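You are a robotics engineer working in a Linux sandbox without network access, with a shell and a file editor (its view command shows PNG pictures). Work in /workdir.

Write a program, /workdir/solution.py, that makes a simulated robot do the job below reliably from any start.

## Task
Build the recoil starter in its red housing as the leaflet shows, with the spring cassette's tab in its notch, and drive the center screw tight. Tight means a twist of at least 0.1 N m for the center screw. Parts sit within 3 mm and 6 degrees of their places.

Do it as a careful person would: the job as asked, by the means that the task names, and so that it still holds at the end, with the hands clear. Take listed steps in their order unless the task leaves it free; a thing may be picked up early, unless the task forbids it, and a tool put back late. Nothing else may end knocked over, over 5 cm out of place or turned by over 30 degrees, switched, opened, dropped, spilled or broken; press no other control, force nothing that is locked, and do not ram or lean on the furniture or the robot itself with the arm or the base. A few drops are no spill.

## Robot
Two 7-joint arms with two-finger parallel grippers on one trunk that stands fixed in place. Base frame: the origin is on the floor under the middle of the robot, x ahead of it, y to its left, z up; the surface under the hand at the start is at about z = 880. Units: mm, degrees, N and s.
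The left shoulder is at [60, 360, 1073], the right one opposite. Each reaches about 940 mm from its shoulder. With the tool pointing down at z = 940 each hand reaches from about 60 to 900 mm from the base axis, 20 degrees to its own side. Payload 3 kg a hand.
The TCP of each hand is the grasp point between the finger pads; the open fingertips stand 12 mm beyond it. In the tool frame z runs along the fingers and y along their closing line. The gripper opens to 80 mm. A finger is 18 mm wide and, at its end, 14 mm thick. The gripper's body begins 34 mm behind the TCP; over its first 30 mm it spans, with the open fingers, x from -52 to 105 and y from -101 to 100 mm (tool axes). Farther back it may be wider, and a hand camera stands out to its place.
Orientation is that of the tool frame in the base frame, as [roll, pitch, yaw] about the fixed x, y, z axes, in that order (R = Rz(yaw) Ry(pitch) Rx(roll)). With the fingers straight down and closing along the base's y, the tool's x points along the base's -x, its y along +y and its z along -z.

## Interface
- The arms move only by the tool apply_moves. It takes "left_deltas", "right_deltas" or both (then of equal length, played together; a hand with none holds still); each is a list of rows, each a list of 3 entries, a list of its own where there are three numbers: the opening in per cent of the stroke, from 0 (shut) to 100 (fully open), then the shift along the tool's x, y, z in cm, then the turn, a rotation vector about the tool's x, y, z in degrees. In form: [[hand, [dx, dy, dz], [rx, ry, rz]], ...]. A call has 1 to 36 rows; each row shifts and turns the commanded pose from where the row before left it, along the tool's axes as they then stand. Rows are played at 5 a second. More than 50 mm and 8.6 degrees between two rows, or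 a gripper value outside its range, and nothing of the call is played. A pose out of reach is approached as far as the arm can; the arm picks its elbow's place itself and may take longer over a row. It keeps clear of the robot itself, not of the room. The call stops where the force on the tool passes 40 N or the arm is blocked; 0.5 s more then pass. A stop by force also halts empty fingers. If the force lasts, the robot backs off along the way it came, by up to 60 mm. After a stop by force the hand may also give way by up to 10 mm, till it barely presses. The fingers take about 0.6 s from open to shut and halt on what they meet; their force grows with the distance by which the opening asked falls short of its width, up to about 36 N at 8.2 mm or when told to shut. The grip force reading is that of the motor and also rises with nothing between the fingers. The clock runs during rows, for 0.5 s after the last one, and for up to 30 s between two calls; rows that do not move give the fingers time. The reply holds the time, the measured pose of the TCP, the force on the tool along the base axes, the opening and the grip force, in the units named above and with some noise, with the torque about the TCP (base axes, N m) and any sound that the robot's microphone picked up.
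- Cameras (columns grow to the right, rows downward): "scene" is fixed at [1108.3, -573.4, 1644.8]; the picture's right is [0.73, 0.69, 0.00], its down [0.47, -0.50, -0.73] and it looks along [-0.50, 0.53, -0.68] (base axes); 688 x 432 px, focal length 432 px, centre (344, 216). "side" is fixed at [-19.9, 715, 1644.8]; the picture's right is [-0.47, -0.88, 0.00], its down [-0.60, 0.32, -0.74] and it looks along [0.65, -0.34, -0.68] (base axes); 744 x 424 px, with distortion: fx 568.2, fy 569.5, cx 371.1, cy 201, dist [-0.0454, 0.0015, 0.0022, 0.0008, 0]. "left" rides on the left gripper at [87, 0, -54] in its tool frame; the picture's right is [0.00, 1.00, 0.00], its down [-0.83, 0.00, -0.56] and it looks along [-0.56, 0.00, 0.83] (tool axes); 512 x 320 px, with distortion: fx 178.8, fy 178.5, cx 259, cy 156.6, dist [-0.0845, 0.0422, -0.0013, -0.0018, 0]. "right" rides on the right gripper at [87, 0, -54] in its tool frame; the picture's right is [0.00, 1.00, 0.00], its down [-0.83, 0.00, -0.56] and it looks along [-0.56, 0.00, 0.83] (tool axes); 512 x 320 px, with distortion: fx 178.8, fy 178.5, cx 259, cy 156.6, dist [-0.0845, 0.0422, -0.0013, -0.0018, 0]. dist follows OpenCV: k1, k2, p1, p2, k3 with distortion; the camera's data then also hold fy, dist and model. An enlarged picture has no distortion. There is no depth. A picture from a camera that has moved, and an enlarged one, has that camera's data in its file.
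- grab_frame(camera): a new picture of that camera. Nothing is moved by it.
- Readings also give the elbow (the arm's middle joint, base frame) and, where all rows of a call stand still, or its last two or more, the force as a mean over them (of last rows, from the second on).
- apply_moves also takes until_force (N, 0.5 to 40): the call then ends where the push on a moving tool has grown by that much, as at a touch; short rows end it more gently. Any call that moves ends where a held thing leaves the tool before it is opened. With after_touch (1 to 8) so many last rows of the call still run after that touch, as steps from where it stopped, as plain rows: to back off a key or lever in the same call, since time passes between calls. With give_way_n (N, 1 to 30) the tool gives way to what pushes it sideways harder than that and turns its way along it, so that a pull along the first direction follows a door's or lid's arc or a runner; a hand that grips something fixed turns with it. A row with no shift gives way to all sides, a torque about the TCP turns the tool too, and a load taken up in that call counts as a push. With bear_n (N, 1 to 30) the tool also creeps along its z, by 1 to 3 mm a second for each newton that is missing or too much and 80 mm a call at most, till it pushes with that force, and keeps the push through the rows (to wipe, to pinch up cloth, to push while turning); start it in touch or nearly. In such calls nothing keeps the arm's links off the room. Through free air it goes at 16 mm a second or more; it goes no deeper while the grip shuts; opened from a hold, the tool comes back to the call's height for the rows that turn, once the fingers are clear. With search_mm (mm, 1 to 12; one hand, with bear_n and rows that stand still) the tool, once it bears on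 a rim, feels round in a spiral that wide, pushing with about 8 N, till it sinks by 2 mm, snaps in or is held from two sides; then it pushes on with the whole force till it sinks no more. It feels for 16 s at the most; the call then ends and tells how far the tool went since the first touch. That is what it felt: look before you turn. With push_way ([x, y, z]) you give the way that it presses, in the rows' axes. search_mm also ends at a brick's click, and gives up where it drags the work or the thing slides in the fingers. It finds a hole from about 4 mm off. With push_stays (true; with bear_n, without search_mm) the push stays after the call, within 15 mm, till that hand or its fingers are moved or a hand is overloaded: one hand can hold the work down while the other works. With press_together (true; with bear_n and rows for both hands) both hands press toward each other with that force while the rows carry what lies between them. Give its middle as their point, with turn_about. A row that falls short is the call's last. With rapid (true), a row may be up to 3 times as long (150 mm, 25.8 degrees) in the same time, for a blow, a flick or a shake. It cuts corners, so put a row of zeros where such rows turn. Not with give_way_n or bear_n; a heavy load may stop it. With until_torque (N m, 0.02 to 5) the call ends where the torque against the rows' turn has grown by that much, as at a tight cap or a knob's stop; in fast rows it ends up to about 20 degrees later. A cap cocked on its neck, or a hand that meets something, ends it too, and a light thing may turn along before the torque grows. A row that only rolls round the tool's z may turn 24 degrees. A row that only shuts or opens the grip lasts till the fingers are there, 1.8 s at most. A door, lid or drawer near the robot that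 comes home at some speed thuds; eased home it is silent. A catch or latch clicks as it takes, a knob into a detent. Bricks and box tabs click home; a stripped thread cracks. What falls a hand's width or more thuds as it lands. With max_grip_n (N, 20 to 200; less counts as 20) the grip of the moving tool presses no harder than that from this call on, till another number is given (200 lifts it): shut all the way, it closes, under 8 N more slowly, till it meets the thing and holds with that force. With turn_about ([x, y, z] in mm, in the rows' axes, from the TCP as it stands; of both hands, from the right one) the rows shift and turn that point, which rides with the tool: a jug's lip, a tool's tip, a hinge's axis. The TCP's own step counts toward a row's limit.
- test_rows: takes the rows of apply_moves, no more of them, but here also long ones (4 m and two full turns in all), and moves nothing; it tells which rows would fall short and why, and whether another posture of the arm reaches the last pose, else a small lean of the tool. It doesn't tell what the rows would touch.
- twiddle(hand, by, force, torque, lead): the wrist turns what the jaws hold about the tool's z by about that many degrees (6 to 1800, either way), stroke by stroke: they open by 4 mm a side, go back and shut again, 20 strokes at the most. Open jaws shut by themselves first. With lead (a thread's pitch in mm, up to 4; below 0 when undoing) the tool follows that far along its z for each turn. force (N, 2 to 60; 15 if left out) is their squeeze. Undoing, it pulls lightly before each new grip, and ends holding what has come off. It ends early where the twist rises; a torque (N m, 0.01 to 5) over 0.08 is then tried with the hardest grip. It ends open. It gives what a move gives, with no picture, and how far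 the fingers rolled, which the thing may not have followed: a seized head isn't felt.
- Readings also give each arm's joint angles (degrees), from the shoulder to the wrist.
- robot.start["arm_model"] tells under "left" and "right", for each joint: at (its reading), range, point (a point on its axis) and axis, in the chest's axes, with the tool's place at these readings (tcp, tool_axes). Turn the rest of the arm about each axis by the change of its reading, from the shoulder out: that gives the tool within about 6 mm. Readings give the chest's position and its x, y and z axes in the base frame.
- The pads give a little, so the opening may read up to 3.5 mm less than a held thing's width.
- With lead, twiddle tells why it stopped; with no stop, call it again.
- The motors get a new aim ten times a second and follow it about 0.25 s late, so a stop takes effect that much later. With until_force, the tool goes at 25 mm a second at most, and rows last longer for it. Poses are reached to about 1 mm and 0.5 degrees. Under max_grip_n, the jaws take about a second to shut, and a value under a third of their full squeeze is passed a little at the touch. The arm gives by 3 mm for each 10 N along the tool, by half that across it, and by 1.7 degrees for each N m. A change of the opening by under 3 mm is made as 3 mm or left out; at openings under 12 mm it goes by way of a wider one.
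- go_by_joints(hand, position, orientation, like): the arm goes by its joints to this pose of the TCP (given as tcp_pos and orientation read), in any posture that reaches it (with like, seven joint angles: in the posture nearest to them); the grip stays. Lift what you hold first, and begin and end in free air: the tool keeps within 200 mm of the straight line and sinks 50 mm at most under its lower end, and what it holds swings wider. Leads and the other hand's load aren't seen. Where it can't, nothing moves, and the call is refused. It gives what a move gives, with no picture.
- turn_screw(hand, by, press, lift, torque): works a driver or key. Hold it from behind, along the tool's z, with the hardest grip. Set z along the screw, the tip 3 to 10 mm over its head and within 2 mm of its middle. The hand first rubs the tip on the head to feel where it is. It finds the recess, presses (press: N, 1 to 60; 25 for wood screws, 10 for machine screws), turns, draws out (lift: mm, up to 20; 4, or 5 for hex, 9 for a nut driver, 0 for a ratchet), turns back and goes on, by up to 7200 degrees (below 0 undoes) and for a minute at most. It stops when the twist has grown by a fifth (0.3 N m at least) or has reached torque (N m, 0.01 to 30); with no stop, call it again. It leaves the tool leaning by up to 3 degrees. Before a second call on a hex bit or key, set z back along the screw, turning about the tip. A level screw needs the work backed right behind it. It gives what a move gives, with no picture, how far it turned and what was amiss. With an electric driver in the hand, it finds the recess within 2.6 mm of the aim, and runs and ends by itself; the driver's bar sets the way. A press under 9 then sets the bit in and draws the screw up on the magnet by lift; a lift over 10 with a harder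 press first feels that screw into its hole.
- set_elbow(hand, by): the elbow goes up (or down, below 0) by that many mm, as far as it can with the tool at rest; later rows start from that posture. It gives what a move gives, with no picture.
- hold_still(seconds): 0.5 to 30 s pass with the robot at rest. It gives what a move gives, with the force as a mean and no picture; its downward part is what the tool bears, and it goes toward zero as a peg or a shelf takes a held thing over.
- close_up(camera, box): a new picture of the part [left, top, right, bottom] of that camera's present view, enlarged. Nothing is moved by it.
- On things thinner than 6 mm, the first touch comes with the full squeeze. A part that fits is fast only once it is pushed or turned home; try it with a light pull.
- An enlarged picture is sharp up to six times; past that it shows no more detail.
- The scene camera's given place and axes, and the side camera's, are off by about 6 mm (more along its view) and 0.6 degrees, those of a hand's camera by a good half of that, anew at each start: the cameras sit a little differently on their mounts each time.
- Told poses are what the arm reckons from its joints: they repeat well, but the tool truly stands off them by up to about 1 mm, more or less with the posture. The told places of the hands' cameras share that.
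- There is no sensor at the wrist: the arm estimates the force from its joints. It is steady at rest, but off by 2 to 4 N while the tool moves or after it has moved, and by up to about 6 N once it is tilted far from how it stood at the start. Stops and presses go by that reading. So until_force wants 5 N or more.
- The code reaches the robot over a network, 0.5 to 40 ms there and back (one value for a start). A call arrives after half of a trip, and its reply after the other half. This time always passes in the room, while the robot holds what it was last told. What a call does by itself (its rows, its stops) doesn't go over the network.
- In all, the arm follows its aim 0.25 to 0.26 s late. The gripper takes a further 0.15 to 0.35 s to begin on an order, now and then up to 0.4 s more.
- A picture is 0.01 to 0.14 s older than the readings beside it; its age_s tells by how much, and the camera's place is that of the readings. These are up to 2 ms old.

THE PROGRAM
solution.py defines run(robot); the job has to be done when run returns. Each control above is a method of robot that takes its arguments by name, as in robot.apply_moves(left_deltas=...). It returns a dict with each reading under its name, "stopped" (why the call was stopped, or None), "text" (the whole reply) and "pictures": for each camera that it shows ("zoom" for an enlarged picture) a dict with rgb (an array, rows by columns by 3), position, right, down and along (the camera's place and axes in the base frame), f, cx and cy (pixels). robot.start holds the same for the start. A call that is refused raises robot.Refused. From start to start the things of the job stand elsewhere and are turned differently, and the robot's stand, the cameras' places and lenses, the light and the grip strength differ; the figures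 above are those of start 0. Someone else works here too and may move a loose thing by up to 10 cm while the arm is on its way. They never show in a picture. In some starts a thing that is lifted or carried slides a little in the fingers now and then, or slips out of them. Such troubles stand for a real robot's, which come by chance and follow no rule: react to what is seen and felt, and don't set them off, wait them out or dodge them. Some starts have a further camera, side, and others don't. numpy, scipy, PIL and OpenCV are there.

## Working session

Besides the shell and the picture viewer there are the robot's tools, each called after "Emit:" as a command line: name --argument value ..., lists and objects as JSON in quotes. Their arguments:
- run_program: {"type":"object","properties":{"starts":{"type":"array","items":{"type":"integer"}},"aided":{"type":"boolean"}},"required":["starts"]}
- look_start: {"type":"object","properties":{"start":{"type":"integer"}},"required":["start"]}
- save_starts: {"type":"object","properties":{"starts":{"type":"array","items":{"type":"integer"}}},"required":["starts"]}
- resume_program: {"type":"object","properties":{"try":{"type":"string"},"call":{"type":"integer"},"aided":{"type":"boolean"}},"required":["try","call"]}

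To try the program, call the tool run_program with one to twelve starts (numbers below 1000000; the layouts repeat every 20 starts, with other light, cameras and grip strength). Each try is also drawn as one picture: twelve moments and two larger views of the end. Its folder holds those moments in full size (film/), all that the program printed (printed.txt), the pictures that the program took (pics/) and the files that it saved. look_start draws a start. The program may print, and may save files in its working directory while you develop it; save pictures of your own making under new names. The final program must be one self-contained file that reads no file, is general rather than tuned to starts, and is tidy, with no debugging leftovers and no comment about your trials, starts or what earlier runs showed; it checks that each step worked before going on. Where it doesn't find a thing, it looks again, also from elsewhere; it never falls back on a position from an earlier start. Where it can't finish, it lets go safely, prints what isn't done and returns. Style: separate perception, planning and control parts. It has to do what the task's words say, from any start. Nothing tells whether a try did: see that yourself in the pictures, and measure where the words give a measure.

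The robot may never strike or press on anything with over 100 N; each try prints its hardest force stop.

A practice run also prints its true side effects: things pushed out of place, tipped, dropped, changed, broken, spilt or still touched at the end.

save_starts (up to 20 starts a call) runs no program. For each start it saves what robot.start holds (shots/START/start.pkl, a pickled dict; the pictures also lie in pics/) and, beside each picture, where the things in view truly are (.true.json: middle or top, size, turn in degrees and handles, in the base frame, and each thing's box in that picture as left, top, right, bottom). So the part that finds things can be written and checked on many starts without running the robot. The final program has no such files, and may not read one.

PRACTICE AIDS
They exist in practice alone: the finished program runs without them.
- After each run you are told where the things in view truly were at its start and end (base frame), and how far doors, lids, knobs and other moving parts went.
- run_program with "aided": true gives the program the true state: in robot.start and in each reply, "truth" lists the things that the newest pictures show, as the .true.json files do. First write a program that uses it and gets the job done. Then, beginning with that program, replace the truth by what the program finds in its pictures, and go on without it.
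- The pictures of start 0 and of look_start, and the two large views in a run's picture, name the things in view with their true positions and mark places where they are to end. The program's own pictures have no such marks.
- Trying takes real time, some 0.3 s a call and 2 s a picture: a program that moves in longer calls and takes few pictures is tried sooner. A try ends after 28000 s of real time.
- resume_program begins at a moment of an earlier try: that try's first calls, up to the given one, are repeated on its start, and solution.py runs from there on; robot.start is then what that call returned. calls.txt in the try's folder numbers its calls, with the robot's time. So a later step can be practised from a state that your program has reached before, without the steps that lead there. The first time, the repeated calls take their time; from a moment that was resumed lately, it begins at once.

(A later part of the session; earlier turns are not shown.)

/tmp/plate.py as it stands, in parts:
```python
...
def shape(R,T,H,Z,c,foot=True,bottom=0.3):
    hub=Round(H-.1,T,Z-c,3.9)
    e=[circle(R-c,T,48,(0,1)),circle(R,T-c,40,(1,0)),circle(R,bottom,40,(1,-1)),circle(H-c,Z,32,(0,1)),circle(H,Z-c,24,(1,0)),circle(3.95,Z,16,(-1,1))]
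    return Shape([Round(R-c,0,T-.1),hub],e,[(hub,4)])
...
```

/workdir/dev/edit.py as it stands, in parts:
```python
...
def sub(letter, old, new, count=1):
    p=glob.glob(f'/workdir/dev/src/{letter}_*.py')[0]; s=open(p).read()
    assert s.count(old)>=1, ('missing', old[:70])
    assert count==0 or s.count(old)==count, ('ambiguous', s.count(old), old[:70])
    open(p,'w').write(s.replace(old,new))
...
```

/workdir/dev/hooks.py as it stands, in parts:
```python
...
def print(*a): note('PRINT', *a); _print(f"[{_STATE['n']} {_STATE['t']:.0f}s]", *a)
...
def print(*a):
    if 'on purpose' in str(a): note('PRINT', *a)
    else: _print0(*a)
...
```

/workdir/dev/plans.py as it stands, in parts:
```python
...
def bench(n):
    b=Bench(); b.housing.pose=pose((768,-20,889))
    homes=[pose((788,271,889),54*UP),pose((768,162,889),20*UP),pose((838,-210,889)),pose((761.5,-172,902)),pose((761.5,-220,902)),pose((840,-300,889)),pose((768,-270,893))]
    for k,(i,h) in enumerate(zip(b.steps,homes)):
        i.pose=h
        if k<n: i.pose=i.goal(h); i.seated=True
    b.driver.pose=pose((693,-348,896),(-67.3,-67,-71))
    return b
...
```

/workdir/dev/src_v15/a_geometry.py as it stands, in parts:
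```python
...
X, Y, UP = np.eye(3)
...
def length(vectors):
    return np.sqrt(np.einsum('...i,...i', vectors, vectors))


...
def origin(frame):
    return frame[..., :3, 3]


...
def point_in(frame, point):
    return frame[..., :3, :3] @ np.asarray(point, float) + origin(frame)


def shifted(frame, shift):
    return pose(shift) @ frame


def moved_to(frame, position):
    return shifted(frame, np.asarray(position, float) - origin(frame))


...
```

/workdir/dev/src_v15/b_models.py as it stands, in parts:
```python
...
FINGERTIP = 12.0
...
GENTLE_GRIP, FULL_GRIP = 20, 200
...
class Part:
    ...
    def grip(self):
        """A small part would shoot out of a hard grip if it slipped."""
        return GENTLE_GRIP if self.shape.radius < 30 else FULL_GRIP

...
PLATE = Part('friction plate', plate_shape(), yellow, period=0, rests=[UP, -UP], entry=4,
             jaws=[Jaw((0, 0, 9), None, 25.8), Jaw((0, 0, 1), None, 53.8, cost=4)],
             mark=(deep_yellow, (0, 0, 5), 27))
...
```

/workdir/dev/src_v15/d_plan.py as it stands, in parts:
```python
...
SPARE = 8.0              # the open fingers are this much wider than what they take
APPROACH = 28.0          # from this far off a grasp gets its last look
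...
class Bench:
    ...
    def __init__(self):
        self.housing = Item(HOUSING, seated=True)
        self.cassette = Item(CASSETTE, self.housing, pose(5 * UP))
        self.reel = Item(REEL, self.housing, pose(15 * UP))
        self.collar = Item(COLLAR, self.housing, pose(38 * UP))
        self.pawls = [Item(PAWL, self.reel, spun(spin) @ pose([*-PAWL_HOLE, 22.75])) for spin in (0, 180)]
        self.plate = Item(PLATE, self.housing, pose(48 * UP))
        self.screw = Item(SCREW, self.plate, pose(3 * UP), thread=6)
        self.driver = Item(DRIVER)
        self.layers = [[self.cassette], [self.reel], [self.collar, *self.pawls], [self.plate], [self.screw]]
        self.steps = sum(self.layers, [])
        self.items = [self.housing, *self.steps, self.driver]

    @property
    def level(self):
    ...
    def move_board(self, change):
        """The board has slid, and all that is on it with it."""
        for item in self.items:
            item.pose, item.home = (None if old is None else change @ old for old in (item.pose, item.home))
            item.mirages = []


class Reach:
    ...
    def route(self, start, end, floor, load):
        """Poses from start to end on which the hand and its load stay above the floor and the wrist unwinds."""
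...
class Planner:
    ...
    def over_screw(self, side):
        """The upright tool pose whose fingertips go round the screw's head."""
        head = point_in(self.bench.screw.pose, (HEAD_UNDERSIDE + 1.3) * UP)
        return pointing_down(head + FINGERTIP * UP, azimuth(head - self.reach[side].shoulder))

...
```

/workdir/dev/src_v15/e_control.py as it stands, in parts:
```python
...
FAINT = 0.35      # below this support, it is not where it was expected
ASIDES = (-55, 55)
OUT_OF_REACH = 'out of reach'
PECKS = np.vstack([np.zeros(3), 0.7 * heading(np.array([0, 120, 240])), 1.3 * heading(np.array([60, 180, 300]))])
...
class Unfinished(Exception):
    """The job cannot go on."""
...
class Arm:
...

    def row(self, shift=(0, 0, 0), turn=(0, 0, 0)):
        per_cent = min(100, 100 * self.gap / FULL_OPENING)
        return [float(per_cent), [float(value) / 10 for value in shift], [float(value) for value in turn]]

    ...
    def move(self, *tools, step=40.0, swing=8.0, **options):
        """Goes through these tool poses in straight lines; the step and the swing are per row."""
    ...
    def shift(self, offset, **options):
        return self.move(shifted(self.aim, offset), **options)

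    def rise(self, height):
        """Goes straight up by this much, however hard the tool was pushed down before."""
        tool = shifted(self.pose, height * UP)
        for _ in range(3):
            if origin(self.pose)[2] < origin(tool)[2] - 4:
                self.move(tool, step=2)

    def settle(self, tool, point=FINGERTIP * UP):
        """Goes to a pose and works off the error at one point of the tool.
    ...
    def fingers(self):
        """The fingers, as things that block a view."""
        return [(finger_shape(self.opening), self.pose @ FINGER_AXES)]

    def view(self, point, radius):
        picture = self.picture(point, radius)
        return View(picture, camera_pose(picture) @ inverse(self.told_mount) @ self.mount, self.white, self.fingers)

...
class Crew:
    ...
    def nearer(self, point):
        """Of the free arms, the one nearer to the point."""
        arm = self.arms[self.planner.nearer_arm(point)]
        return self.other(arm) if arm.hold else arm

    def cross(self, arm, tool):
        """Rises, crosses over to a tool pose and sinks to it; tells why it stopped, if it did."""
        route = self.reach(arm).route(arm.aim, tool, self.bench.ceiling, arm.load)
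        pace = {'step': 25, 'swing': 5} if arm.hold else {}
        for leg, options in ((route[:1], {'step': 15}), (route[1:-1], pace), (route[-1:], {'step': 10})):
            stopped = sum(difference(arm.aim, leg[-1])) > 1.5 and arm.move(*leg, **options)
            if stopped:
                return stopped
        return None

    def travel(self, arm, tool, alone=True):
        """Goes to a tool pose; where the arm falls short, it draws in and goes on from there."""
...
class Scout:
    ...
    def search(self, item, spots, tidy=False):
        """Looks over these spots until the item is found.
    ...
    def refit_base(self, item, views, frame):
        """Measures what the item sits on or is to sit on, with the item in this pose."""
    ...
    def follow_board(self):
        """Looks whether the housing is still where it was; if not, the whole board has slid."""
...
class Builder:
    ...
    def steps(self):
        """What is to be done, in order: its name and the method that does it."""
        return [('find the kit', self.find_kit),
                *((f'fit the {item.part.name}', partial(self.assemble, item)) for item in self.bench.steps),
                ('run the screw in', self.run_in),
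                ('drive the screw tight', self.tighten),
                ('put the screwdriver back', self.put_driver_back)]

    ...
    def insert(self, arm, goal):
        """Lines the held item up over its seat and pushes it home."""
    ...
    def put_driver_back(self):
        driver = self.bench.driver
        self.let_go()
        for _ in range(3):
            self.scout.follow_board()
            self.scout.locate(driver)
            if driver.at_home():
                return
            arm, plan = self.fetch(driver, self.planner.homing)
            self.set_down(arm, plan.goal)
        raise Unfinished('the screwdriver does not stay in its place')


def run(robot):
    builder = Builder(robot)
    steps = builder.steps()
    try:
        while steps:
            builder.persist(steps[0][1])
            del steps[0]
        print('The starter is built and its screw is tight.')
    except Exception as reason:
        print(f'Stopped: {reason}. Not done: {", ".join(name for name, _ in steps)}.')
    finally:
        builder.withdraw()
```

```bash
cd /workdir; sed -n 330,640p dev/src/d_plan.py; cat dev/hooks.py; cat dev/build.sh; cat dev/mkdrop.sh
```

```text
    return [jaw_grasps(part, jaw) for jaw in part.jaws]


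def makeshift_grasps(part, frame):
    """Pinches from above on whatever of the part comes between the pads, good enough to move it aside."""
    leans = pose(turn=[lean for lean in lattice(*[range(-45, 46, 15)] * 2, (0,)) if length(lean) < 48])
    turns = inverse(frame) @ (leans[:, None] @ pointing_down(0 * UP, np.arange(0, 360, 15))).reshape(-1, 4, 4)
    turns = moved_to(turns, part.shape.middle)
    body = placed(inverse(turns), part.shape.hull)
    x, y, z = np.moveaxis(body, -1, 0).copy()
    found = []
    for offset, depth in lattice(np.linspace(-1, 1, 11) * (part.shape.radius + 2), (3.5, 5.5, 8, 12, 18, 24)):
        aside = np.abs(x - offset)
        tip = np.min(z, 1, where=aside < 8.7, initial=1e3) + depth
        rim, ends, spots, slips = np.maximum(aside - 8.7, z - tip[:, None]), [], [], []
        for across in (y, -y):
            ends.append(np.max(across, 1, where=rim < 0, initial=-1e3))
            slips.append(ends[-1] - np.max(across, 1, where=rim < -1.5, initial=-2e3))
            touching = (rim < 0) & (across > ends[-1][:, None] - 0.8)
            spots.append(np.einsum('ij,ijk->ik', touching, body) / (touching.sum(1)[:, None] + 1e-9))
        tools = turns @ pose(np.column_stack([offset + 0 * tip, (ends[0] - ends[1]) / 2, tip - FINGERTIP]))
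        costs = (12 + (angle_between(spots[0] - spots[1], Y) / 10) ** 2 + 10 * np.max(slips, 0) ** 2
                 + (offset / 15) ** 2 + 12 / depth)
        found.append((tools, costs, np.ceil((ends[0] + ends[1]) / 3) * 3))
    tools, costs, widths = map(np.concatenate, zip(*found))
    good = (costs < 60) & (widths > 3) & (widths <= FULL_OPENING - SPARE)
    return [Grasps(part, width, tools[None, good & (widths == width)], costs[good & (widths == width)])
            for width in np.unique(widths[good])]


@dataclass
class Choice:
    """What some grasps cost one arm, with the part in one pose; a round part may be spun for them."""
    side: str
    grasps: Grasps
    costs: np.ndarray
    spins: np.ndarray

    @property
    def possible(self):
        return np.isfinite(self.costs)


@dataclass
class Transfer:
    """How a part gets from where it is to a goal: by which arm, held how, and let go in which pose."""
    side: str
    grasp: np.ndarray
    width: float
    goal: np.ndarray
    cost: float
    onward: object = None  # how the other hand goes on with it from that goal
    shrink: float = 4      # by how much the fingers may shut farther than the width
    press: float = 0       # of a nudge: how far the fingers go on down after a touch


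def cheapest(options):
    return min((option for option in options if np.isfinite(option.cost)), key=lambda option: option.cost, default=None)


class Planner:
    def __init__(self, start, bench):
        self.bench = bench
        self.reach = {side: Reach(start, side) for side in ('left', 'right')}

    def nearer_arm(self, point):
        return min(self.reach, key=lambda side: length(point - self.reach[side].shoulder))

    def beyond(self, point, room):
        """By how much the point lies farther to the left, or below 0 to the right, than this from the housing."""
        aside = point[1] - (0 if self.bench.housing.pose is None else origin(self.bench.housing.pose)[1])
        return aside - np.clip(aside, -room, room)

    def in_reach(self, part, frame):
        """Whether a hand, leaning outward if it must, may get to the part in this pose."""
        point = point_in(frame, part.shape.middle)
        margin = max(reach.margin(pointing_down(point)) for reach in self.reach.values())
        return point[0] > 300 and abs(self.beyond(point, SIDE_ROOM)) < 170 and margin + part.shape.radius / 2 > -35

    @property
    def straight_ahead(self):
        return np.mean([reach.shoulder + 0.9 * reach.span * X for reach in self.reach.values()], 0)

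    @property
    def open_spot(self):
        """A place on the table, before the board, where both hands have room."""
        return np.array([origin(self.bench.housing.pose)[0] - 225, self.straight_ahead[1], self.bench.table])

    def free_spot(self, item):
        """The place by the open spot where no other thing lies."""
        spots, room = self.open_spot + np.outer((0, 1, -1, 2, -2), 80 * Y), 60
        for other in self.bench.items:
            if other is not item and other.pose is not None:
                room = np.minimum(room, length(spots - other.middle) - other.part.shape.radius)
        return spots[np.argmax(room)]

    def parking(self, side):
        reach = self.reach[side]
        return pointing_down([reach.shoulder[0] + 470, reach.shoulder[1] - reach.side * 50, self.bench.level + 200])

    def retreat(self, side):
        """A place farther back and higher up than the parking place."""
        return shifted(self.parking(side), [-120, self.reach[side].side * 30, 130])

    def waiting(self, side, tool, load):
        """Where a loaded hand in this pose goes out of the way: low over the bare table."""
        reach = self.reach[side]
        place = np.array([reach.shoulder[0] + 420, reach.side * 240, origin(tool)[2]])
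        tool = reach.tool(place, axis(tool), reach.twist(tool))
        return shifted(tool, (self.bench.level + 15 - placed(tool, np.vstack([load, PALM_POINTS]))[:, 2].min()) * UP)

    def intrudes(self, side, tool):
        """Whether a hand in this pose is far into the other one's half."""
        return bool(np.min(placed(tool, PALM_POINTS)[:, 1] * self.reach[side].side) < -200)

    def lookouts(self, centre):
        """Places over which to search, from the centre outward, as far as an arm gets."""
        offsets = lattice((0, -150, -300), (0, -190, 190, -380, 380, -570, 570), (0,))
        spots = offsets + [*centre[:2], self.bench.level]
        spots = [spot for spot in spots if spot[0] > 350 and abs(self.beyond(spot, SIDE_ROOM)) < 130]
        return sorted(spots, key=lambda spot: length((spot - centre)[:2]))

    def viewpoint(self, side, point, height, aside):
        """A tool pose for a view of the point, turned round it as far as it takes to see past the housing's wall."""
        reach, housing = self.reach[side], self.bench.housing.pose
        height = max(self.bench.level + height, self.bench.ceiling) + FINGERTIP
        tools = [reach.viewpoint(point, height, aside, turn) for turn in (0, 40, -40, 80, -80, 120, -120, 160, -160)]
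        around = point + 4 * heading(np.arange(0, 360, 90))
        for tool in tools if housing is not None else ():
            local = inverse(housing) @ tool
            hidden = WALL.hides(placed(inverse(housing), around), point_in(local, CAMERA_PLACE))
            handy = tool is tools[0] or reach.can_twist(tool) and placed(local, PALM_POINTS)[:, 0].max() < 130
            if hidden.sum() < 2 and handy:
                return tool
        return tools[0]

    def obstacles(self, item):
        return self.bench.besides(item) + self.bench.fixtures(BOARD, RACKS, KEEP_OUT)

    def floor_under(self, item, frame):
        return min(self.bench.level, lowest(item.part.at_rest(frame), frame))

    def choices(self, item, grasps, frame, spare, steepest, rise, wanted=True):
        """For each arm that can, what it costs to hold the item by these grasps in this pose and to rise from there."""
        strains = {side: reach.strain(frame @ grasps.tools, rise) for side, reach in self.reach.items()}
        wanted = wanted & np.isfinite(list(strains.values())).any(0)
        costs = grasps.costs_at(frame, self.obstacles(item), self.floor_under(item, frame), spare, steepest, wanted)
        choices = [Choice(side, grasps, costs + strain, np.zeros(costs.shape)) for side, strain in strains.items()]
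        return [choice for choice in choices if choice.possible.any()]

    def takings(self, item, kinds, frame):
        """The choices for taking the item from this pose; what has failed before costs more."""
        rise = max(APPROACH, item.seated * (item.part.entry + 10))
        choices = [choice for grasps in kinds for choice in self.choices(item, grasps, frame, SPARE, 48, rise)]
        for choice, tool in itertools.product(choices, item.refused):
            distance, angle = difference(tool, (frame @ choice.grasps.tools).reshape(-1, 4, 4))
            choice.costs += 6 * np.exp(-(distance / 4) ** 2 - (angle / 25) ** 2).reshape(choice.costs.shape)
        return choices

    def leavings(self, item, goal, steepest):
        """The choices for leaving the item at the goal."""
        rise = max(self.bench.top + 8 - lowest(item.part.shape, goal), 15)
        choices = [choice for grasps in firm_grasps(item.part)
                   for choice in self.choices(item, grasps, goal, 5, steepest, rise)]
        for choice in choices:
            if item.part.period == 0 and choice.grasps.all_round:
                costs = choice.costs
                choice.spins = (costs.argmin(0) - np.arange(len(costs))[:, None]) * 360 / len(costs)
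                choice.costs = np.broadcast_to(costs.min(0), costs.shape)
        return choices

    @staticmethod
    def transfer(takings, leavings, goal):
        """The best way for one hand to bring an item to the goal, if there is one."""
        options = []
        for taking, leaving in itertools.product(takings, leavings):
            if (taking.side, taking.grasps) == (leaving.side, leaving.grasps):
                costs, grasps = taking.costs + leaving.costs, taking.grasps
                best = np.unravel_index(costs.argmin(), costs.shape)
                end = goal @ spun(leaving.spins[best])
                options.append(Transfer(taking.side, grasps.tools[best], grasps.width, end, costs[best]))
        return cheapest(options)

    def meeting(self, grasps):
        """The best pose for a part that both hands hold by these grasps, over the open spot, and its cost."""
        across = swing(axis(grasps['right']) - axis(grasps['left']), Y)
        frames = pose(self.open_spot * [1, 1, 0], np.outer(np.arange(0, 360, 10), Y)) @ pose(turn=across)
        depths = np.min([placed(frames @ grasp, PALM_POINTS)[..., 2].min(1) for grasp in grasps.values()], 0)
        frames = shifted(frames, np.outer(self.bench.level + 30 - np.minimum(depths, -30), UP))
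        costs = -depths / 50
        for side, grasp in grasps.items():
            reach, tools = self.reach[side], frames @ grasp
            costs += reach.strain(tools) + (angle_between(axis(tools), -UP) / 40) ** 2
            costs += ((reach.twist(tools) - np.mean(reach.limits)) / 110) ** 6
        return frames[costs.argmin()], costs.min()

    def relay(self, takings, leavings, goal):
        """The best way for one hand to take an item and pass it to the other, if there is one."""
        options = []
        for first, second in itertools.product(takings, leavings):
            if first.side == second.side:
                continue
            gives, takes = first.grasps.tools[first.possible], second.grasps.tools[second.possible]
            costs = first.costs[first.possible][:, None] + second.costs[second.possible]
            costs[axis(gives) @ axis(takes).T > -0.25] = np.inf
            i, k = np.divmod(np.argsort(costs, axis=None)[:min(4000, np.isfinite(costs).sum())], len(takes))
            costs = costs[i, k] + crowding(gives[i], takes[k], (first.grasps.width, second.grasps.width))
            for best in np.argsort(costs)[:min(40, np.isfinite(costs).sum())]:
                give, take, spin = gives[i[best]], takes[k[best]], second.spins[second.possible][k[best]]
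                frame, cost = self.meeting({first.side: give, second.side: take})
                options.append(Transfer(first.side, give, first.grasps.width, frame, cost + costs[best],
                                        Transfer(second.side, take, second.grasps.width, goal @ spun(spin), 0)))
        return cheapest(options)

    def delivery(self, item):
        """How the item gets to its seat: by one hand if that is easy, else from hand to hand."""
        goal = item.goal(item.pose)
        choices = self.takings(item, firm_grasps(item.part), item.pose), self.leavings(item, goal, 30)
        direct = self.transfer(*choices, goal)
        return direct if direct and direct.cost < 35 else self.relay(*choices, goal) or direct

    def homing(self, item):
        """The best way for one hand to lay the item back where it came from, if there is one."""
        takings = self.takings(item, firm_grasps(item.part), item.pose)
        return self.transfer(takings, self.leavings(item, item.home, 48), item.home)

    def removal(self, item):
        """The best way to lay the item on the open spot so that it comes to rest there, if there is one."""
        part, spot, options = item.part, self.free_spot(item), []
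        takings = self.takings(item, firm_grasps(part) + makeshift_grasps(part, item.pose), item.pose)
        limit = min((taking.costs.min() for taking in takings), default=0) + 25
        turns = [(0 * UP, 60)]
        for (rank, rest), tilt in itertools.product(enumerate(part.bare_rests), (0, 15, 30)):
            turn = swing(item.pose[:3, :3] @ rest, UP)
            turns.append((turn - unit(turn) * min(tilt, length(turn)), 5 * rank + tilt / 3))
        for (turn, drawback), yaw in itertools.product(turns, range(30, 360, 60)):
            frame = spun(yaw) @ pose(turn=turn) @ item.pose
            goal = shifted(frame, spot - [*point_in(frame, part.shape.middle)[:2], lowest(part.shape, frame)])
            if part is DRIVER and self.driving(goal) is None:
                drawback += 50
            for taking in (taking for taking in takings if taking.costs.min() < limit):
                leavings = self.choices(item, taking.grasps, goal, 5, 48, 50, taking.costs < limit)
                option = self.transfer([taking], leavings, goal)
                if option:
                    options.append(replace(option, cost=option.cost + drawback, shrink=option.width - 2.5))
        return cheapest(options)

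    @staticmethod
    def nudge_starts(item, bearing):
        """Where shut fingers stand to push the item this way, or to drag it by its top: tool pose, press and cost."""
        body, way, tips = placed(item.pose, item.part.shape.hull), heading(bearing), finger_points(0)
        crest = body[body[:, 2] > body[:, 2].max() - 1.5].mean(0)
        for yaw in bearing + np.arange(0, 360, 90):
            for aside, height in itertools.product((0, -5, 5, -10, 10), (1.5, 6)):
                place = [*item.middle[:2], body[:, 2].min() + FINGERTIP + height] + aside * heading(bearing + 90)
                tool = pointing_down(place, yaw)
                behind = (body @ way).min() - (placed(tool, tips[tips[:, 2] > 0]) @ way).max() - 2
                yield shifted(tool, behind * way), -1, (aside / 3) ** 2 + 2 * height
            for ahead, lean in itertools.product((1, 5, 9), (0, 10, 16)):
                tool = pointing_down(crest + ahead * way - 4 * UP, yaw, lean) @ pose(-FINGERTIP * UP)
                yield tool, 1.5, 15 + ahead + lean / 2

    def nudge(self, item):
        """The best straight stroke with shut fingers that brings the item into the open, if there is one."""
        things, pitfalls = self.obstacles(item), [(REEL_GAP, self.bench.housing.pose)] if self.bench.reel.seated else []
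        body, hand = placed(item.pose, item.part.shape.hull[::5]), np.vstack([finger_points(0), PALM_POINTS])
        surroundings = item.middle + np.vstack([heading(np.arange(0, 360, 20)) * radius for radius in range(12, 48, 5)])
        runs, options = np.arange(0, 81, 4), []
        for bearing in range(0, 360, 15):
            shifts = pose(np.outer(runs, heading(bearing)))
            blocked = np.mean(gaps(placed(shifts, body), things + pitfalls) < -1, 1)
            cramped = np.mean(gaps(placed(shifts, surroundings), things) < 0, 1)
            drawback = (400 * np.maximum.accumulate(blocked) + 100 * (blocked + cramped) + runs / 60
                        + length(item.middle + origin(shifts) - self.open_spot) / 15)
            for tool, press, cost in self.nudge_starts(item, bearing):
                clear = clearance(shifts @ tool, hand, things, self.bench.table) > 0.8
                cost += sum(10 * np.exp(-(difference(tool, tried)[0] / 6) ** 2) for tried in item.nudged)
                for side, reach in self.reach.items() if clear[0] else ():
                    costs = np.maximum.accumulate(np.where(clear, reach.strain(shifts @ tool, 20), np.inf))
                    costs += np.maximum(20 - reach.margin(shifts @ pointing_down(item.middle)), 0) / 4
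                    costs = np.where(runs > 10, costs + drawback + cost, np.inf)
                    goal = shifts[costs.argmin()] @ item.pose
                    options.append(Transfer(side, inverse(item.pose) @ tool, 0, goal, costs.min(), press=press))
        return cheapest(options)

    def over_screw(self, side):
        """The upright tool pose whose fingertips go round the screw's head."""
        head = point_in(self.bench.screw.pose, (HEAD_UNDERSIDE + 1.3) * UP)
        return pointing_down(head + FINGERTIP * UP, azimuth(head - self.reach[side].shoulder))

    def driving(self, frame):
        """The best way to take the driver from this pose and stand it on the screw, at the start of a stroke."""
        head, reach = point_in(self.bench.screw.pose, HEAD_TOP * UP), self.reach[DRIVING_HAND]
        for taking in self.takings(self.bench.driver, [jaw_grasps(DRIVER, DRIVING_JAW)], frame):
            if taking.side == DRIVING_HAND:
                grasp = taking.grasps.tools[np.unravel_index(taking.costs.argmin(), taking.costs.shape)]
                goal = pose(head) @ spun(azimuth(head - reach.shoulder) + 15 + STROKE / 2 - azimuth(axis(grasp)))
                cost = taking.costs.min() + reach.strain(goal @ spun([0, -STROKE]) @ grasp, 20).sum()
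                return cheapest([Transfer(taking.side, grasp, DRIVING_JAW.width, goal, cost)])
        return None

    def side_views(self, side, point):
        """Two tool poses from which a hand sees a point that the other hand stands over."""
        reach = self.reach[side]
        bearings = azimuth(reach.shoulder - point) - reach.side * np.array([15, 52])
        return [reach.within(pointing_down(point + heading(bearing) * away + 80 * UP, bearing + 180, 12))
                for bearing, away in zip(bearings, (160, 190))]


# ---- dev hooks ----
import pickle, time, traceback
np.set_printoptions(suppress=True, linewidth=190, precision=1)
LOG = []; EVENTS = []; _STATE = {'t': 0, 'n': 0}
def _v(T): return None if T is None else np.r_[origin(T), turn_of(T)].round(1).tolist()
def note(*a):
    line = f"[{_STATE['n']} {_STATE['t']:.0f}s] " + ' '.join(str(x) for x in a); EVENTS.append(line)
def _wrap(owner, name, after):
    old = getattr(owner, name) if isinstance(owner, type) else owner[name]
    def new(*a, **k):
        t0 = time.process_time()
        r = old(*a, **k); after(r, time.process_time() - t0, *a, **k); return r
    if isinstance(owner, type): setattr(owner, name, new)
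    else: owner[name] = new
def _call(r, dt, body, control, **k):
    _STATE['t'] = r.get('time_s', _STATE['t']); _STATE['n'] += 1
    extra = [l[:130] for l in r['text'].split('\n') if not l.startswith(('stops so far', 'left_', 'right_', 'chest', 'time_s', 'left joints', 'right joints'))]
    if extra and control != 'close_up': note('   !', control, extra)
    if control == 'close_up': _STATE['truth'] = [t for t in r.get('truth', []) if 'size' in t]
_wrap(Body, 'call', _call)
def _view(v, dt, arm, point, radius):
    import sys
    f = sys._getframe(2); tags = []
    while f and len(tags) < 8:
        if f.f_code.co_name not in ('new', '<listcomp>', 'views'): tags.append(f.f_code.co_name)
        f = f.f_back
    v.index = len(LOG)
    LOG.append(dict(jpg=cv2.imencode('.png', v.rgb.astype(np.uint8))[1], f=v.focal, centre=v.centre, camera=v.camera, white=v.white, tool=v.blinds[0][1] @ inverse(FINGER_AXES), opening=arm.opening,
                    side=arm.side, tags=tags, truth=_STATE.get('truth'), n=_STATE['n'], point=point, held=arm.hold and (arm.hold.item.part.name, arm.hold.frame)))
_wrap(Arm, 'view', _view)
_NAMES = {id(s): p.name + k for p in (HOUSING, CASSETTE, REEL, COLLAR, PAWL, PLATE, SCREW, DRIVER) for s, k in ((p.shape, ''), (p.standing, '*')) if s}
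_NAMES[id(RIM)] = 'rim'
FITS = []
def _fitnote(kind):
    def after(r, dt, what, *a, **k):
        import sys
        if kind == 'identify': a = a[1:]
        views, frame, others, *a = a
        if kind != 'identify' and sys._getframe(2).f_code.co_name in ('track', 'identify', 'respun', 'likeliest'): return
        name = what.name if isinstance(what, Part) else _NAMES[id(what)]
        FITS.append(dict(kind=kind, name=name, views=[v.index for v in views], frame=frame, others=[(_NAMES.get(id(s)), f) for s, f in others], args=() if kind == 'identify' else a, pose=r.pose, support=r.support, caller=sys._getframe(2).f_code.co_name))
        note(f'  #{len(FITS) - 1}', kind, name, sys._getframe(2).f_code.co_name, f'sup {r.support:.2f}', _v(r.pose), 'd', np.r_[origin(r.pose) - origin(frame), turn_of(r.pose @ inverse(frame))], f'{dt:.1f}s')
    return after
for _k in ('identify', 'track', 'refine'): _wrap(globals(), _k, _fitnote(_k))
_wrap(globals(), 'guess', lambda r, dt, part, tidy, view, *a: note('  guess', part.name, getattr(view, 'index', 'scene'), [(origin(f).round().tolist(), round(float(tilt_of(f))), round(float(s), 2)) for f, s in r[:3]], f'{dt:.1f}s'))
_wrap(globals(), 'calibrate', lambda r, dt, *a: note('calibrate', f'sup {r[2]:.2f}', r[1], _v(inverse(a[2]) @ r[0]), f'{dt:.1f}s'))
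_wrap(Arm, 'settle', lambda r, dt, arm, tool, point=FINGERTIP * UP: note('    settled', point_in(arm.pose, point) - point_in(tool, point), turn_of(arm.pose @ inverse(tool))))
_wrap(Arm, 'grip', lambda r, dt, arm, gap, **k: gap == 0 and note("    grip", arm.opening, arm.reading("finger_force")))
_wrap(Arm, 'play', lambda r, dt, arm, rows, *a, **k: 'bear_n' in k and note('    torque', arm.torque, 'yaw', azimuth(axis(arm.pose)).round(), 'tip', origin(arm.pose @ arm.hold.frame)))
_wrap(Builder, 'stroke', lambda r, dt, b, arm: note('STROKE', r, arm.torque, origin(arm.pose @ arm.hold.frame)))
_wrap(Builder, 'insert', lambda r, dt, b, arm, goal: note('INSERTED', arm.hold.item.part.name, origin(arm.pose @ arm.hold.frame) - origin(arm.hold.item.goal(arm.pose @ arm.hold.frame)), arm.reading('force')))
_wrap(Item, 'sits', lambda r, dt, item, **k: item.base and note('SITS', item.part.name, r, _v(inverse(item.goal(item.pose)) @ item.pose)))
_print = print
def print(*a): note('PRINT', *a); _print(f"[{_STATE['n']} {_STATE['t']:.0f}s]", *a)
_run = run
def run(robot):
    try: _run(robot)
    except Exception: note(traceback.format_exc()); _print(traceback.format_exc()[-900:])
    finally:
        pickle.dump(dict(views=LOG, fits=FITS), open('log.pkl', 'wb')); open('events.txt', 'w').write('\n'.join(EVENTS) + '\n')
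def _tr(pl, item, r):
    if r is None: return None
    s = (r.side, r.width, _v(r.grasp), 'cost', round(float(r.cost), 1), 'goal', _v(r.goal), 'twist', pl.reach[r.side].twist(r.goal @ r.grasp).round())
    return s + (('ONWARD', _tr(pl, item, r.onward)) if r.onward else ())
for _k in ('delivery', 'homing', 'nudge', 'removal'): _wrap(Planner, _k, lambda r, dt, pl, item, *a, _k=_k: note(_k.upper(), item.part.name, _tr(pl, item, r), f'{dt:.1f}s'))
_wrap(Builder, 'pass_on', lambda r, dt, *a: note('PASSED', r.side, r.opening))
_wrap(Builder, 'take', lambda r, dt, b, item, plan: note('TAKEN', item.part.name, r.side, np.round(r.reading('joint angles')), 'tilt', tilt_of(r.hold.source).round()))
_print0 = print
def print(*a):
    if 'on purpose' in str(a): note('PRINT', *a)
    else: _print0(*a)
_wrap(Builder, 'fetch', lambda r, dt, b, item, planning: item.part is DRIVER and note('FETCHED', _tr(b.planner, item, r[1])))
#!/bin/bash
# usage: build.sh [hook files...]
cd /workdir; cat dev/src/[a-z]_*.py "$@" > solution.py; python -c "import ast;ast.parse(open('solution.py').read())" && wc -l solution.py
#!/bin/bash
# usage: mkdrop.sh "{'rope reel':3}" reel
cd /workdir; sed "s/{DROPS}/$1/; s/{LAST}/'$2'/" dev/drops.py > /tmp/x.py; dev/build.sh dev/hooks.py /tmp/x.py
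```

```bash
cd /workdir; sed -n 120,303p dev/src/b_models.py
```

```text
        return Shape([heel, blade, pin], edges + [circle(3.5, -6.75, 14, (1, -1))], [(heel, 6), (pin, 6)])
    return Shape([heel, blade], edges, [(heel, 6)])


def plate_shape():
    hub = Round(12.9, 2.5, 10.4, 3.9)
    edges = [circle(26.4, 2.5, 48, (0, 1)), circle(27, 1.9, 40, (1, 0)), circle(27, 0.3, 40, (1, -1)),
             circle(12.4, 11, 32, (0, 1)), circle(13, 10.4, 24, (1, 0)), circle(3.95, 11, 16, (-1, 1))]
    return Shape([Round(26.8, 0, 2), hub], edges, [(hub, 4)])


def screw_shape(with_shank):
    """The origin is at the tip."""
    head, shank = Round(5.38, 13.7, 17.3), Round(2.9, 0, 13.7)
    edges = [circle(4.39, 17.8, 24), circle(5.38, 13.7, 24, (1, -1))]
    if with_shank:
        return Shape([head, shank], edges + [circle(2.5, 0.1, 14, (1, -1))], [(head, 4), (shank, 10)])
    return Shape([head], edges, [(head, 4)])


def driver_shape():
    """The origin is at the tip; z runs up the shaft."""
    flanks = [(Round(2.9, 4, 14.7), 10), (Round(2.7, 14.7, 100), 16), (Round(12.5, 106, 124), 8),
              (Round(15.3, 138, 146), 2), (Round(16.1, 156, 194), 14)]
    solids = [Round(2.4, 0.8, 100), Round(11.8, 101, 205), Round(15.3, 140, 200)]
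    edges = [circle(1, 0.6, 6, (1, -1)), circle(2.6, 14.75, 8, (1, 0)),
             circle(12.1, 125.6, 20, (1, 0)), circle(15.9, 191.3, 24, (1, 0))]
    return Shape(solids, edges, flanks)


BOARD_THICKNESS = 9.0
# In the housing's frame: the board that it is pegged to, the rack and the screwdriver's rails on that, and the table.
BOARD = Shape([box((-112, 112), (-345, 345), (-BOARD_THICKNESS, 0))])
RACKS = Shape([box((-18.5, 18.5), (-270.5, -129.5), (0, 13)),
               box((-94, -91), (-204, -133), (0, 4.5)), box((-57, -54), (-204, -133), (0, 4.5))])
TABLE = Shape([box((-700, 700), (-1200, 1200), (-60, -BOARD_THICKNESS))])
# A hand also keeps from under the housing's ears, and from beyond the board's ends, where tall things may stand.
KEEP_OUT = Shape([*(Round(10, 0, 34, centre=centre) for centre in EARS.values()),
                  *(box((-200, 200), span, (20, 400)) for span in ((405, 600), (-600, -405)))])
# What is pushed about on the reel must not get over the gap round it.
REEL_GAP = Shape([Round(72, 5, 60, 56)])


# Colours are judged against the fingers' white, by the logarithms of red over
# green, of green over blue and of green itself.

def red(redness, yellowness, lightness):
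    return redness > 0.45


def green(redness, yellowness, lightness):
    return (redness < -0.15) & (yellowness > 0.12)


def yellow(redness, yellowness, lightness):
    return (yellowness > 0.27 + 1.05 * redness) & (redness > -0.06) & (redness < 0.8)


def deep_yellow(redness, yellowness, lightness):
    """Counts more, the deeper it is than the wood in a glare."""
    return yellow(redness, yellowness, lightness) * np.clip((yellowness - 1.05 * redness - 0.2) / 0.4, 0, 1)


def grey(redness, yellowness, lightness):
    return (np.abs(redness) < 0.13) & (np.abs(yellowness) < 0.16)


def mirroring(redness, yellowness, lightness):
    """Bare metal that mirrors the red housing counts less, the redder it is."""
    return np.maximum(1 - redness, 0) * (redness > 0.13) * (yellowness < 0.1)


def silver(redness, yellowness, lightness):
    return grey(redness, yellowness, lightness) * (lightness > -0.6) + mirroring(redness, yellowness, lightness)


def cool_grey(redness, yellowness, lightness):
    """Counts more, the cooler it is than the wood in a glare."""
    plain = grey(redness, yellowness, lightness) * np.exp(-10 * np.maximum(redness + yellowness, 0))
    return (plain + mirroring(redness, yellowness, lightness) * (yellowness < 0.05)) * (lightness > -1)


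def ivory(redness, yellowness, lightness):
    return (redness > -0.03) & (redness < 0.16) & (yellowness > -0.02) & (yellowness < 0.22) & (lightness > -0.75)


def bright_ivory(redness, yellowness, lightness):
    """Counts more, the lighter it is than black plastic in a glare."""
    return ivory(redness, yellowness, lightness) * np.exp(4 * np.minimum(lightness, 0))


def steel(redness, yellowness, lightness):
    return (np.abs(redness) < 0.16) & (yellowness < 0.16)


def polished_steel(*tones):
    return np.maximum(steel(*tones), mirroring(*tones))


def black(redness, yellowness, lightness):
    """Counts less where it glares."""
    return steel(redness, yellowness, lightness) * np.clip(-lightness / 0.5, 0, 1)


def bright_steel(redness, yellowness, lightness):
    """Counts more, the lighter and bluer it is than black plastic."""
    return steel(redness, yellowness, lightness) * np.exp(np.minimum(lightness - 3 * yellowness, 0))


def handle_colours(*tones):
    return green(*tones) | grey(*tones)


@dataclass(eq=False)
class Jaw:
    """A way to pinch a part."""
    point: tuple        # between the pads
    direction: tuple    # of closing; None is any across the part's axis
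    width: float
    lean: float = 180   # how far the tool may lean from that axis
    cost: float = 0     # if it holds less well than another


@dataclass(eq=False)
class Part:
    """A kind of thing, and what the program knows about it."""
    name: str
    shape: Shape
    colour: object
    period: float        # it is the same after this turn about z; 0 if it is round
    rests: list          # its own directions that may point up when it lies about
    jaws: list = ()
    entry: float = 0     # how far it slides in its fit until it is seated
    standing: Shape = None  # what shows of it when it stands upright, if that needs a hole
    mark: tuple = None   # colour, middle and radius of the patch by which it is spotted from afar
    rolls: bool = False  # it may stay on its edge after a fall

    def __post_init__(self):
        self.mark = self.mark or (self.colour, self.shape.middle, self.shape.radius)

    @property
    def grip(self):
        """A small part would shoot out of a hard grip if it slipped."""
        return GENTLE_GRIP if self.shape.radius < 30 else FULL_GRIP

    @property
    def bare_rests(self):
        """The rests that need no hole."""
        return self.rests[1:] if self.standing else self.rests

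    def at_rest(self, frame):
        """What shows of the part when it rests in this pose."""
        return self.standing if self.standing and tilt_of(frame) < 10 else self.shape


HOUSING = Part('housing', housing_shape(), red, period=360, rests=[UP], mark=(red, (0, 0, 20), 75))
CASSETTE = Part('spring cassette', cassette_shape(), polished_steel, period=360, rests=[UP, -UP], entry=47,
                jaws=[Jaw((0, 0, 8), None, 56), Jaw((0, 0, 1.5), None, 56, cost=4)],
                mark=(bright_steel, (0, 0, 8), 25), rolls=True)
REEL = Part('rope reel', reel_shape(), black, period=180, rests=[UP], entry=37,
            jaws=[Jaw((0, 0, 20.5), None, 57.8)])
COLLAR = Part('friction collar', collar_shape(), ivory, period=0, rests=[UP, X], entry=14,
              jaws=[Jaw((0, 0, 8), None, 22.9), Jaw((10, 0, 4.8), UP, 9.6)],
              mark=(bright_ivory, (0, 0, 4.7), 12))
PAWL = Part('pawl', pawl_shape(with_pin=True), yellow, period=360, rests=[UP, Y, -Y, -UP], entry=8,
            jaws=[Jaw((10.2, -2.1, 7), heading(-10), 30, lean=30), Jaw((14, 0, 4.5), UP, 9.1),
                  Jaw((0, 0, -4.5), None, 7), Jaw((14, 0, 8), Y, 8.6, cost=8)],
            standing=pawl_shape(with_pin=False), mark=(deep_yellow, (9, 0, 4), 10))
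PLATE = Part('friction plate', plate_shape(), yellow, period=0, rests=[UP, -UP], entry=4,
             jaws=[Jaw((0, 0, 9), None, 25.8), Jaw((0, 0, 1), None, 53.8, cost=4)],
             mark=(deep_yellow, (0, 0, 5), 27))
SCREW = Part('center screw', screw_shape(with_shank=True), silver, period=0, rests=[UP, X + 0.17 * UP, -UP], entry=8,
             jaws=[Jaw((0, 0, 16), None, 10.8), Jaw((0, 0, 4), None, 6)],
             standing=screw_shape(with_shank=False), mark=(cool_grey, (0, 0, 15), 6))
DRIVER = Part('screwdriver', driver_shape(), handle_colours, period=0, rests=[X + 0.05 * UP],
              jaws=[Jaw((0, 0, 168), None, 32.5)],
              mark=(green, (0, 0, 113), 12))

DRIVING_JAW = Jaw((0, 0, 168), None, 32.5, lean=50)

FLANGE_TOP = 28.3  # of the seated reel, over the board
PLATE_TOP = 10.9
HEAD_UNDERSIDE, HEAD_TOP = 13.7, 17.8  # from the screw's tip
PITCH = 1.0
```

```bash
cd /workdir; ls runs/070_start181 | head -20; cat dev/brief.sh; cat dev/ev.sh; grep -n "rim follow_board" runs/0[3-7]*/events.txt | awk '{print}' | python -c "
import sys,re
for l in sys.stdin:
    m=re.search(r'sup ([\d.]+) \[(.*?)\]',l)
    if m:
        v=[float(x) for x in m.group(2).split(',')]
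        if float(m.group(1))>0.5 and (abs(v[0]-768)>8 or abs(v[1]+20)>8): print(l.split('/')[1], l.split(':',2)[2][:110])
" | head -60
```

```text
calls.txt
events.txt
film
film.png
log.pkl
pics
printed.txt
solution.py
#!/bin/bash
# usage: brief.sh RUN : events after each drop, in short
awk '/DROPPED|PRINT/{f=1} f' /workdir/runs/$1/events.txt | grep -E "DROPPED|PRINT|PASSED|DELIVERY|HOMING|NUDGE|REMOVAL|DONE|Traceback|Error|SITS.*False|STROKE${3:+|$3}" | grep -v "on purpose" | sed -E "s/np.float64//g; s/'starter pawl', //g; s/\[[-0-9., ]{25,}\]//g; s/ +/ /g; s/Trying again: //; s/ , / /g; s/'goal', ,? ?'twist', //g; s/'//g; s/^\[([0-9]+) [0-9]+s\]/\1/; s/spring |rope |friction |center //g" | cut -c1-${2:-150}
ev () 
{ 
    awk -F'[[ ]' -v a=$2 -v b=$3 '$2>=a && $2<=b' runs/$1/events.txt | sed -E 's/stopped in row ([0-9]+) \((left|right) hand\): the force on the tool changed.*/touch row \1/; s/ +/ /g' | cut -c1-170
}
054_start129 [1363 3381s]   #227 track rim follow_board sup 0.86 [767.1, -11.3, 888.9, 0.1, 0.1, 0.2] d [ 0.1  0.6 -0.   0.
070_start181 [166 238s]   #25 track rim follow_board sup 0.65 [764.9, -64.7, 888.8, -0.0, 0.2, -0.1] d [-0.1 -0.4  0.7 -0.1
070_start181 [291 393s]   #51 track rim follow_board sup 0.84 [765.2, -64.9, 888.9, -0.1, 0.1, 0.0] d [ 0.4 -0.3  0.4 -0.1 
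070_start181 [333 444s]   #60 track rim follow_board sup 0.78 [765.2, -64.6, 888.8, -0.0, 0.2, 0.1] d [-1.   1.1  0.3 -0.  
070_start181 [524 714s]   #97 track rim follow_board sup 0.83 [764.8, -64.7, 888.8, -0.1, 0.1, -0.3] d [-0.5  0.9  0.3 -0. 
070_start181 [843 1274s]   #176 track rim follow_board sup 0.79 [764.3, -64.5, 888.8, -0.0, -0.1, -0.2] d [ 0.4 -0.4  0.9 -
070_start181 [869 1311s]   #179 track rim follow_board sup 0.93 [764.5, -64.6, 888.2, 0.0, -0.1, -0.1] d [ 0.7  0.5  0.3 -0
070_start181 [995 1518s]   #204 track rim follow_board sup 0.81 [764.5, -64.3, 888.7, -0.0, -0.1, -0.2] d [-0.9  0.5  0.8 -
070_start181 [1035 1593s]   #208 track rim follow_board sup 0.77 [764.7, -64.5, 889.0, -0.0, -0.1, -0.4] d [-0.7  0.3  1.1 
```

```bash
cd /workdir; cat > /tmp/ed.py <<'EOF'
import sys; sys.path.insert(0,'/workdir/dev')
from edit import *
sub('e', '''    def row(self, shift=(0, 0, 0), turn=(0, 0, 0)):
''', '''    @property
    def sag(self):
        """How much lower the load may hang if it slides in the fingers."""
        return min(self.hold.item.part.shape.radius / 8, 7) if self.hold else 0

    def row(self, shift=(0, 0, 0), turn=(0, 0, 0)):
''')
sub('e', 'route(arm.aim, tool, self.bench.ceiling, arm.load)', 'route(arm.aim, tool, self.bench.ceiling + arm.sag, arm.load)')
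sub('e', '''                ('put the screwdriver back', self.put_driver_back)]''', '''                ('put the screwdriver back', self.put_driver_back),
                ('leave the board in its place', self.put_board_back)]''')
sub('e', '''        raise Unfinished('the screwdriver does not stay in its place')
''', '''        raise Unfinished('the screwdriver does not stay in its place')

    def put_board_back(self):
        """If the board has slid, draws it back by the hub of the plate that is screwed down on it."""
        for _ in range(3):
            way = self.bench.way_back
            if length(way) < ASTRAY:
                return
            arm = self.crew.nearer(self.bench.plate.middle)
            tool, arm.gap = self.planner.round_hub(arm.side), PLATE.jaws[0].width + SPARE
            self.crew.travel(arm, shifted(tool, APPROACH * UP))
            self.scout.refit_base(self.bench.screw, [arm.view(self.bench.plate.middle, 32)], self.bench.screw.pose)
            tool = self.planner.round_hub(arm.side)
            arm.settle(shifted(tool, 14 * UP))
            if not arm.move(tool, step=2, until_force=8):
                arm.grip(0, max_grip_n=FULL_GRIP)
                arm.shift(way, step=4)
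                arm.grip(PLATE.jaws[0].width + SPARE)
            arm.rise(20)
            self.scout.follow_board()
        raise Unfinished('the board does not go back')
''')
sub('e', '''ASIDES = (-55, 55)
''', '''ASTRAY = 25       # from this far off its first place, the board is drawn back
ASIDES = (-55, 55)
''')
sub('d', '''        self.items = [self.housing, *self.steps, self.driver]
''', '''        self.items = [self.housing, *self.steps, self.driver]
        self.way_back = np.zeros(3)  # from where the board has slid to
''')
sub('d', '''        """The board has slid, and all that is on it with it."""
''', '''        """The board has slid, and all that is on it with it."""
        self.way_back += (origin(self.housing.pose) - origin(change @ self.housing.pose)) * [1, 1, 0]
''')
sub('d', '''    def driving(self, frame):
''', '''    def round_hub(self, side):
        """The upright tool pose whose fingertips go round the plate's hub."""
        return moved_to(self.over_screw(side), point_in(self.bench.plate.pose, (3.5 + FINGERTIP) * UP))

    def driving(self, frame):
''')
EOF
python /tmp/ed.py; cat dev/edit.py; cat dev/drops.py | head -60; sed -n 1,60p dev/src/a_geometry.py
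```

```text
import glob
def sub(letter, old, new, count=1):
    p=glob.glob(f'/workdir/dev/src/{letter}_*.py')[0]; s=open(p).read()
    assert s.count(old)>=1, ('missing', old[:70])
    assert count==0 or s.count(old)==count, ('ambiguous', s.count(old), old[:70])
    open(p,'w').write(s.replace(old,new))
def between(letter, start, end, new):
    p=glob.glob(f'/workdir/dev/src/{letter}_*.py')[0]; s=open(p).read()
    assert s.count(start)==1, ('start', s.count(start), start)
    i=s.index(start); j=s.index(end,i+len(start)) if end else len(s)
    open(p,'w').write(s[:i]+new+s[j:])

DROP = {DROPS}
LAST = {LAST}
_HOME = {}
_RNG = []
def _drop(b, arm, goal):
    item, rng = arm.hold.item, _RNG[0]
    DROP[item.part.name] -= 1
    src = _HOME.setdefault(id(item), arm.hold.source)
    share = rng.uniform(0.2, 1.0)
    if item.part in (PAWL, SCREW) and 0.55 < share < 0.85: share -= 0.35
    shape = item.part.shape
    end = goal @ inverse(arm.hold.frame)
    route = b.crew.reach(arm).route(arm.aim, end, b.bench.top + 10, placed(arm.hold.frame, shape.hull))
    tool = route[int(share * (len(route) - 2))]
    want = point_in(src, shape.middle) * (1 - share) + point_in(goal, shape.middle) * share + rng.normal(size=3) * 6
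    tool = shifted(tool, (want - point_in(tool @ arm.hold.frame, shape.middle)) * [1, 1, 0])
    tool = shifted(tool, (b.bench.top + 12 - lowest(shape, tool @ arm.hold.frame)) * UP)
    tool = shifted(tool, max(0, b.bench.top + 12 - placed(tool, PALM_POINTS)[:, 2].min()) * UP)
    b.crew.travel(arm, b.crew.reach(arm).within(tool))
    arm.release(arm.opening + 6)
    arm.shift(30 * UP)
    arm.gap = 0
    item.pose, item.fallen, item.whereabouts = None, True, origin(arm.pose)
    r = b.crew.body.call('close_up', camera='scene', box=[0, 0, 688, 432])
    note('DROPPED', item.part.name, [(t['centre'], t['yaw'], t['tilt']) for t in _STATE['truth'] if item.part.name.split()[-1] in t['name']])
    raise Setback('(dropped on purpose)')
def _patch(name):
    old = getattr(Builder, name)
    def new(b, arm, goal):
        if DROP.get(arm.hold.item.part.name): _drop(b, arm, goal)
        return old(b, arm, goal)
    setattr(Builder, name, new)
_patch('insert'); _patch('stand_on_screw')
def _run(robot):
    b = Builder(robot)
    _RNG.append(np.random.default_rng(int(robot.start['pictures']['scene']['rgb'].sum()) % 100000))
    try:
        for name, step in b.steps():
            b.persist(step)
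            note('DONE', name)
            if LAST in name: break
        print('built')
    except Unfinished as e:
        print('STOPPED', e)
    finally:
        b.withdraw()
"""Builds the recoil starter in its housing and drives the center screw tight.

The file has five parts: geometry, the models of the parts and of the hand,
perception, planning and control.  Units are mm, degrees, N and N m; a pose is
a 4 x 4 matrix, in the base frame unless its name says otherwise.
"""
import itertools
from contextlib import suppress
from dataclasses import dataclass, field, replace
from functools import cache, partial, reduce

import cv2
import numpy as np
from scipy.spatial.transform import Rotation

# ---------------------------------------------------------------------------
# Geometry
# ---------------------------------------------------------------------------

X, Y, UP = np.eye(3)
inverse = np.linalg.inv


def length(vectors):
    return np.sqrt(np.einsum('...i,...i', vectors, vectors))


def unit(vectors):
    return vectors / (length(vectors)[..., None] + 1e-12)


def wrapped(angle, middle=0.0):
    """The same angle, within half a turn of the middle."""
    return (angle - middle + 180) % 360 - 180 + middle


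def heading(angle):
    """The level unit vector, or vectors, at this azimuth."""
    angle = np.radians(angle)
    return np.stack([np.cos(angle), np.sin(angle), 0 * angle], -1)


def azimuth(vector):
    return np.degrees(np.arctan2(vector[..., 1], vector[..., 0]))


def angle_between(a, b):
    return np.degrees(np.arccos(np.clip(np.sum(unit(a) * unit(b), -1), -1, 1)))


def pose(position=(0, 0, 0), turn=(0, 0, 0)):
    """The pose, or poses, with this position and rotation vector."""
    position, turn = np.broadcast_arrays(np.asarray(position, float), np.asarray(turn, float))
    result = np.tile(np.eye(4), position.shape[:-1] + (1, 1))
    result[..., :3, :3] = Rotation.from_rotvec(np.radians(turn)).as_matrix()
    result[..., :3, 3] = position
    return result


def spun(angle):
```

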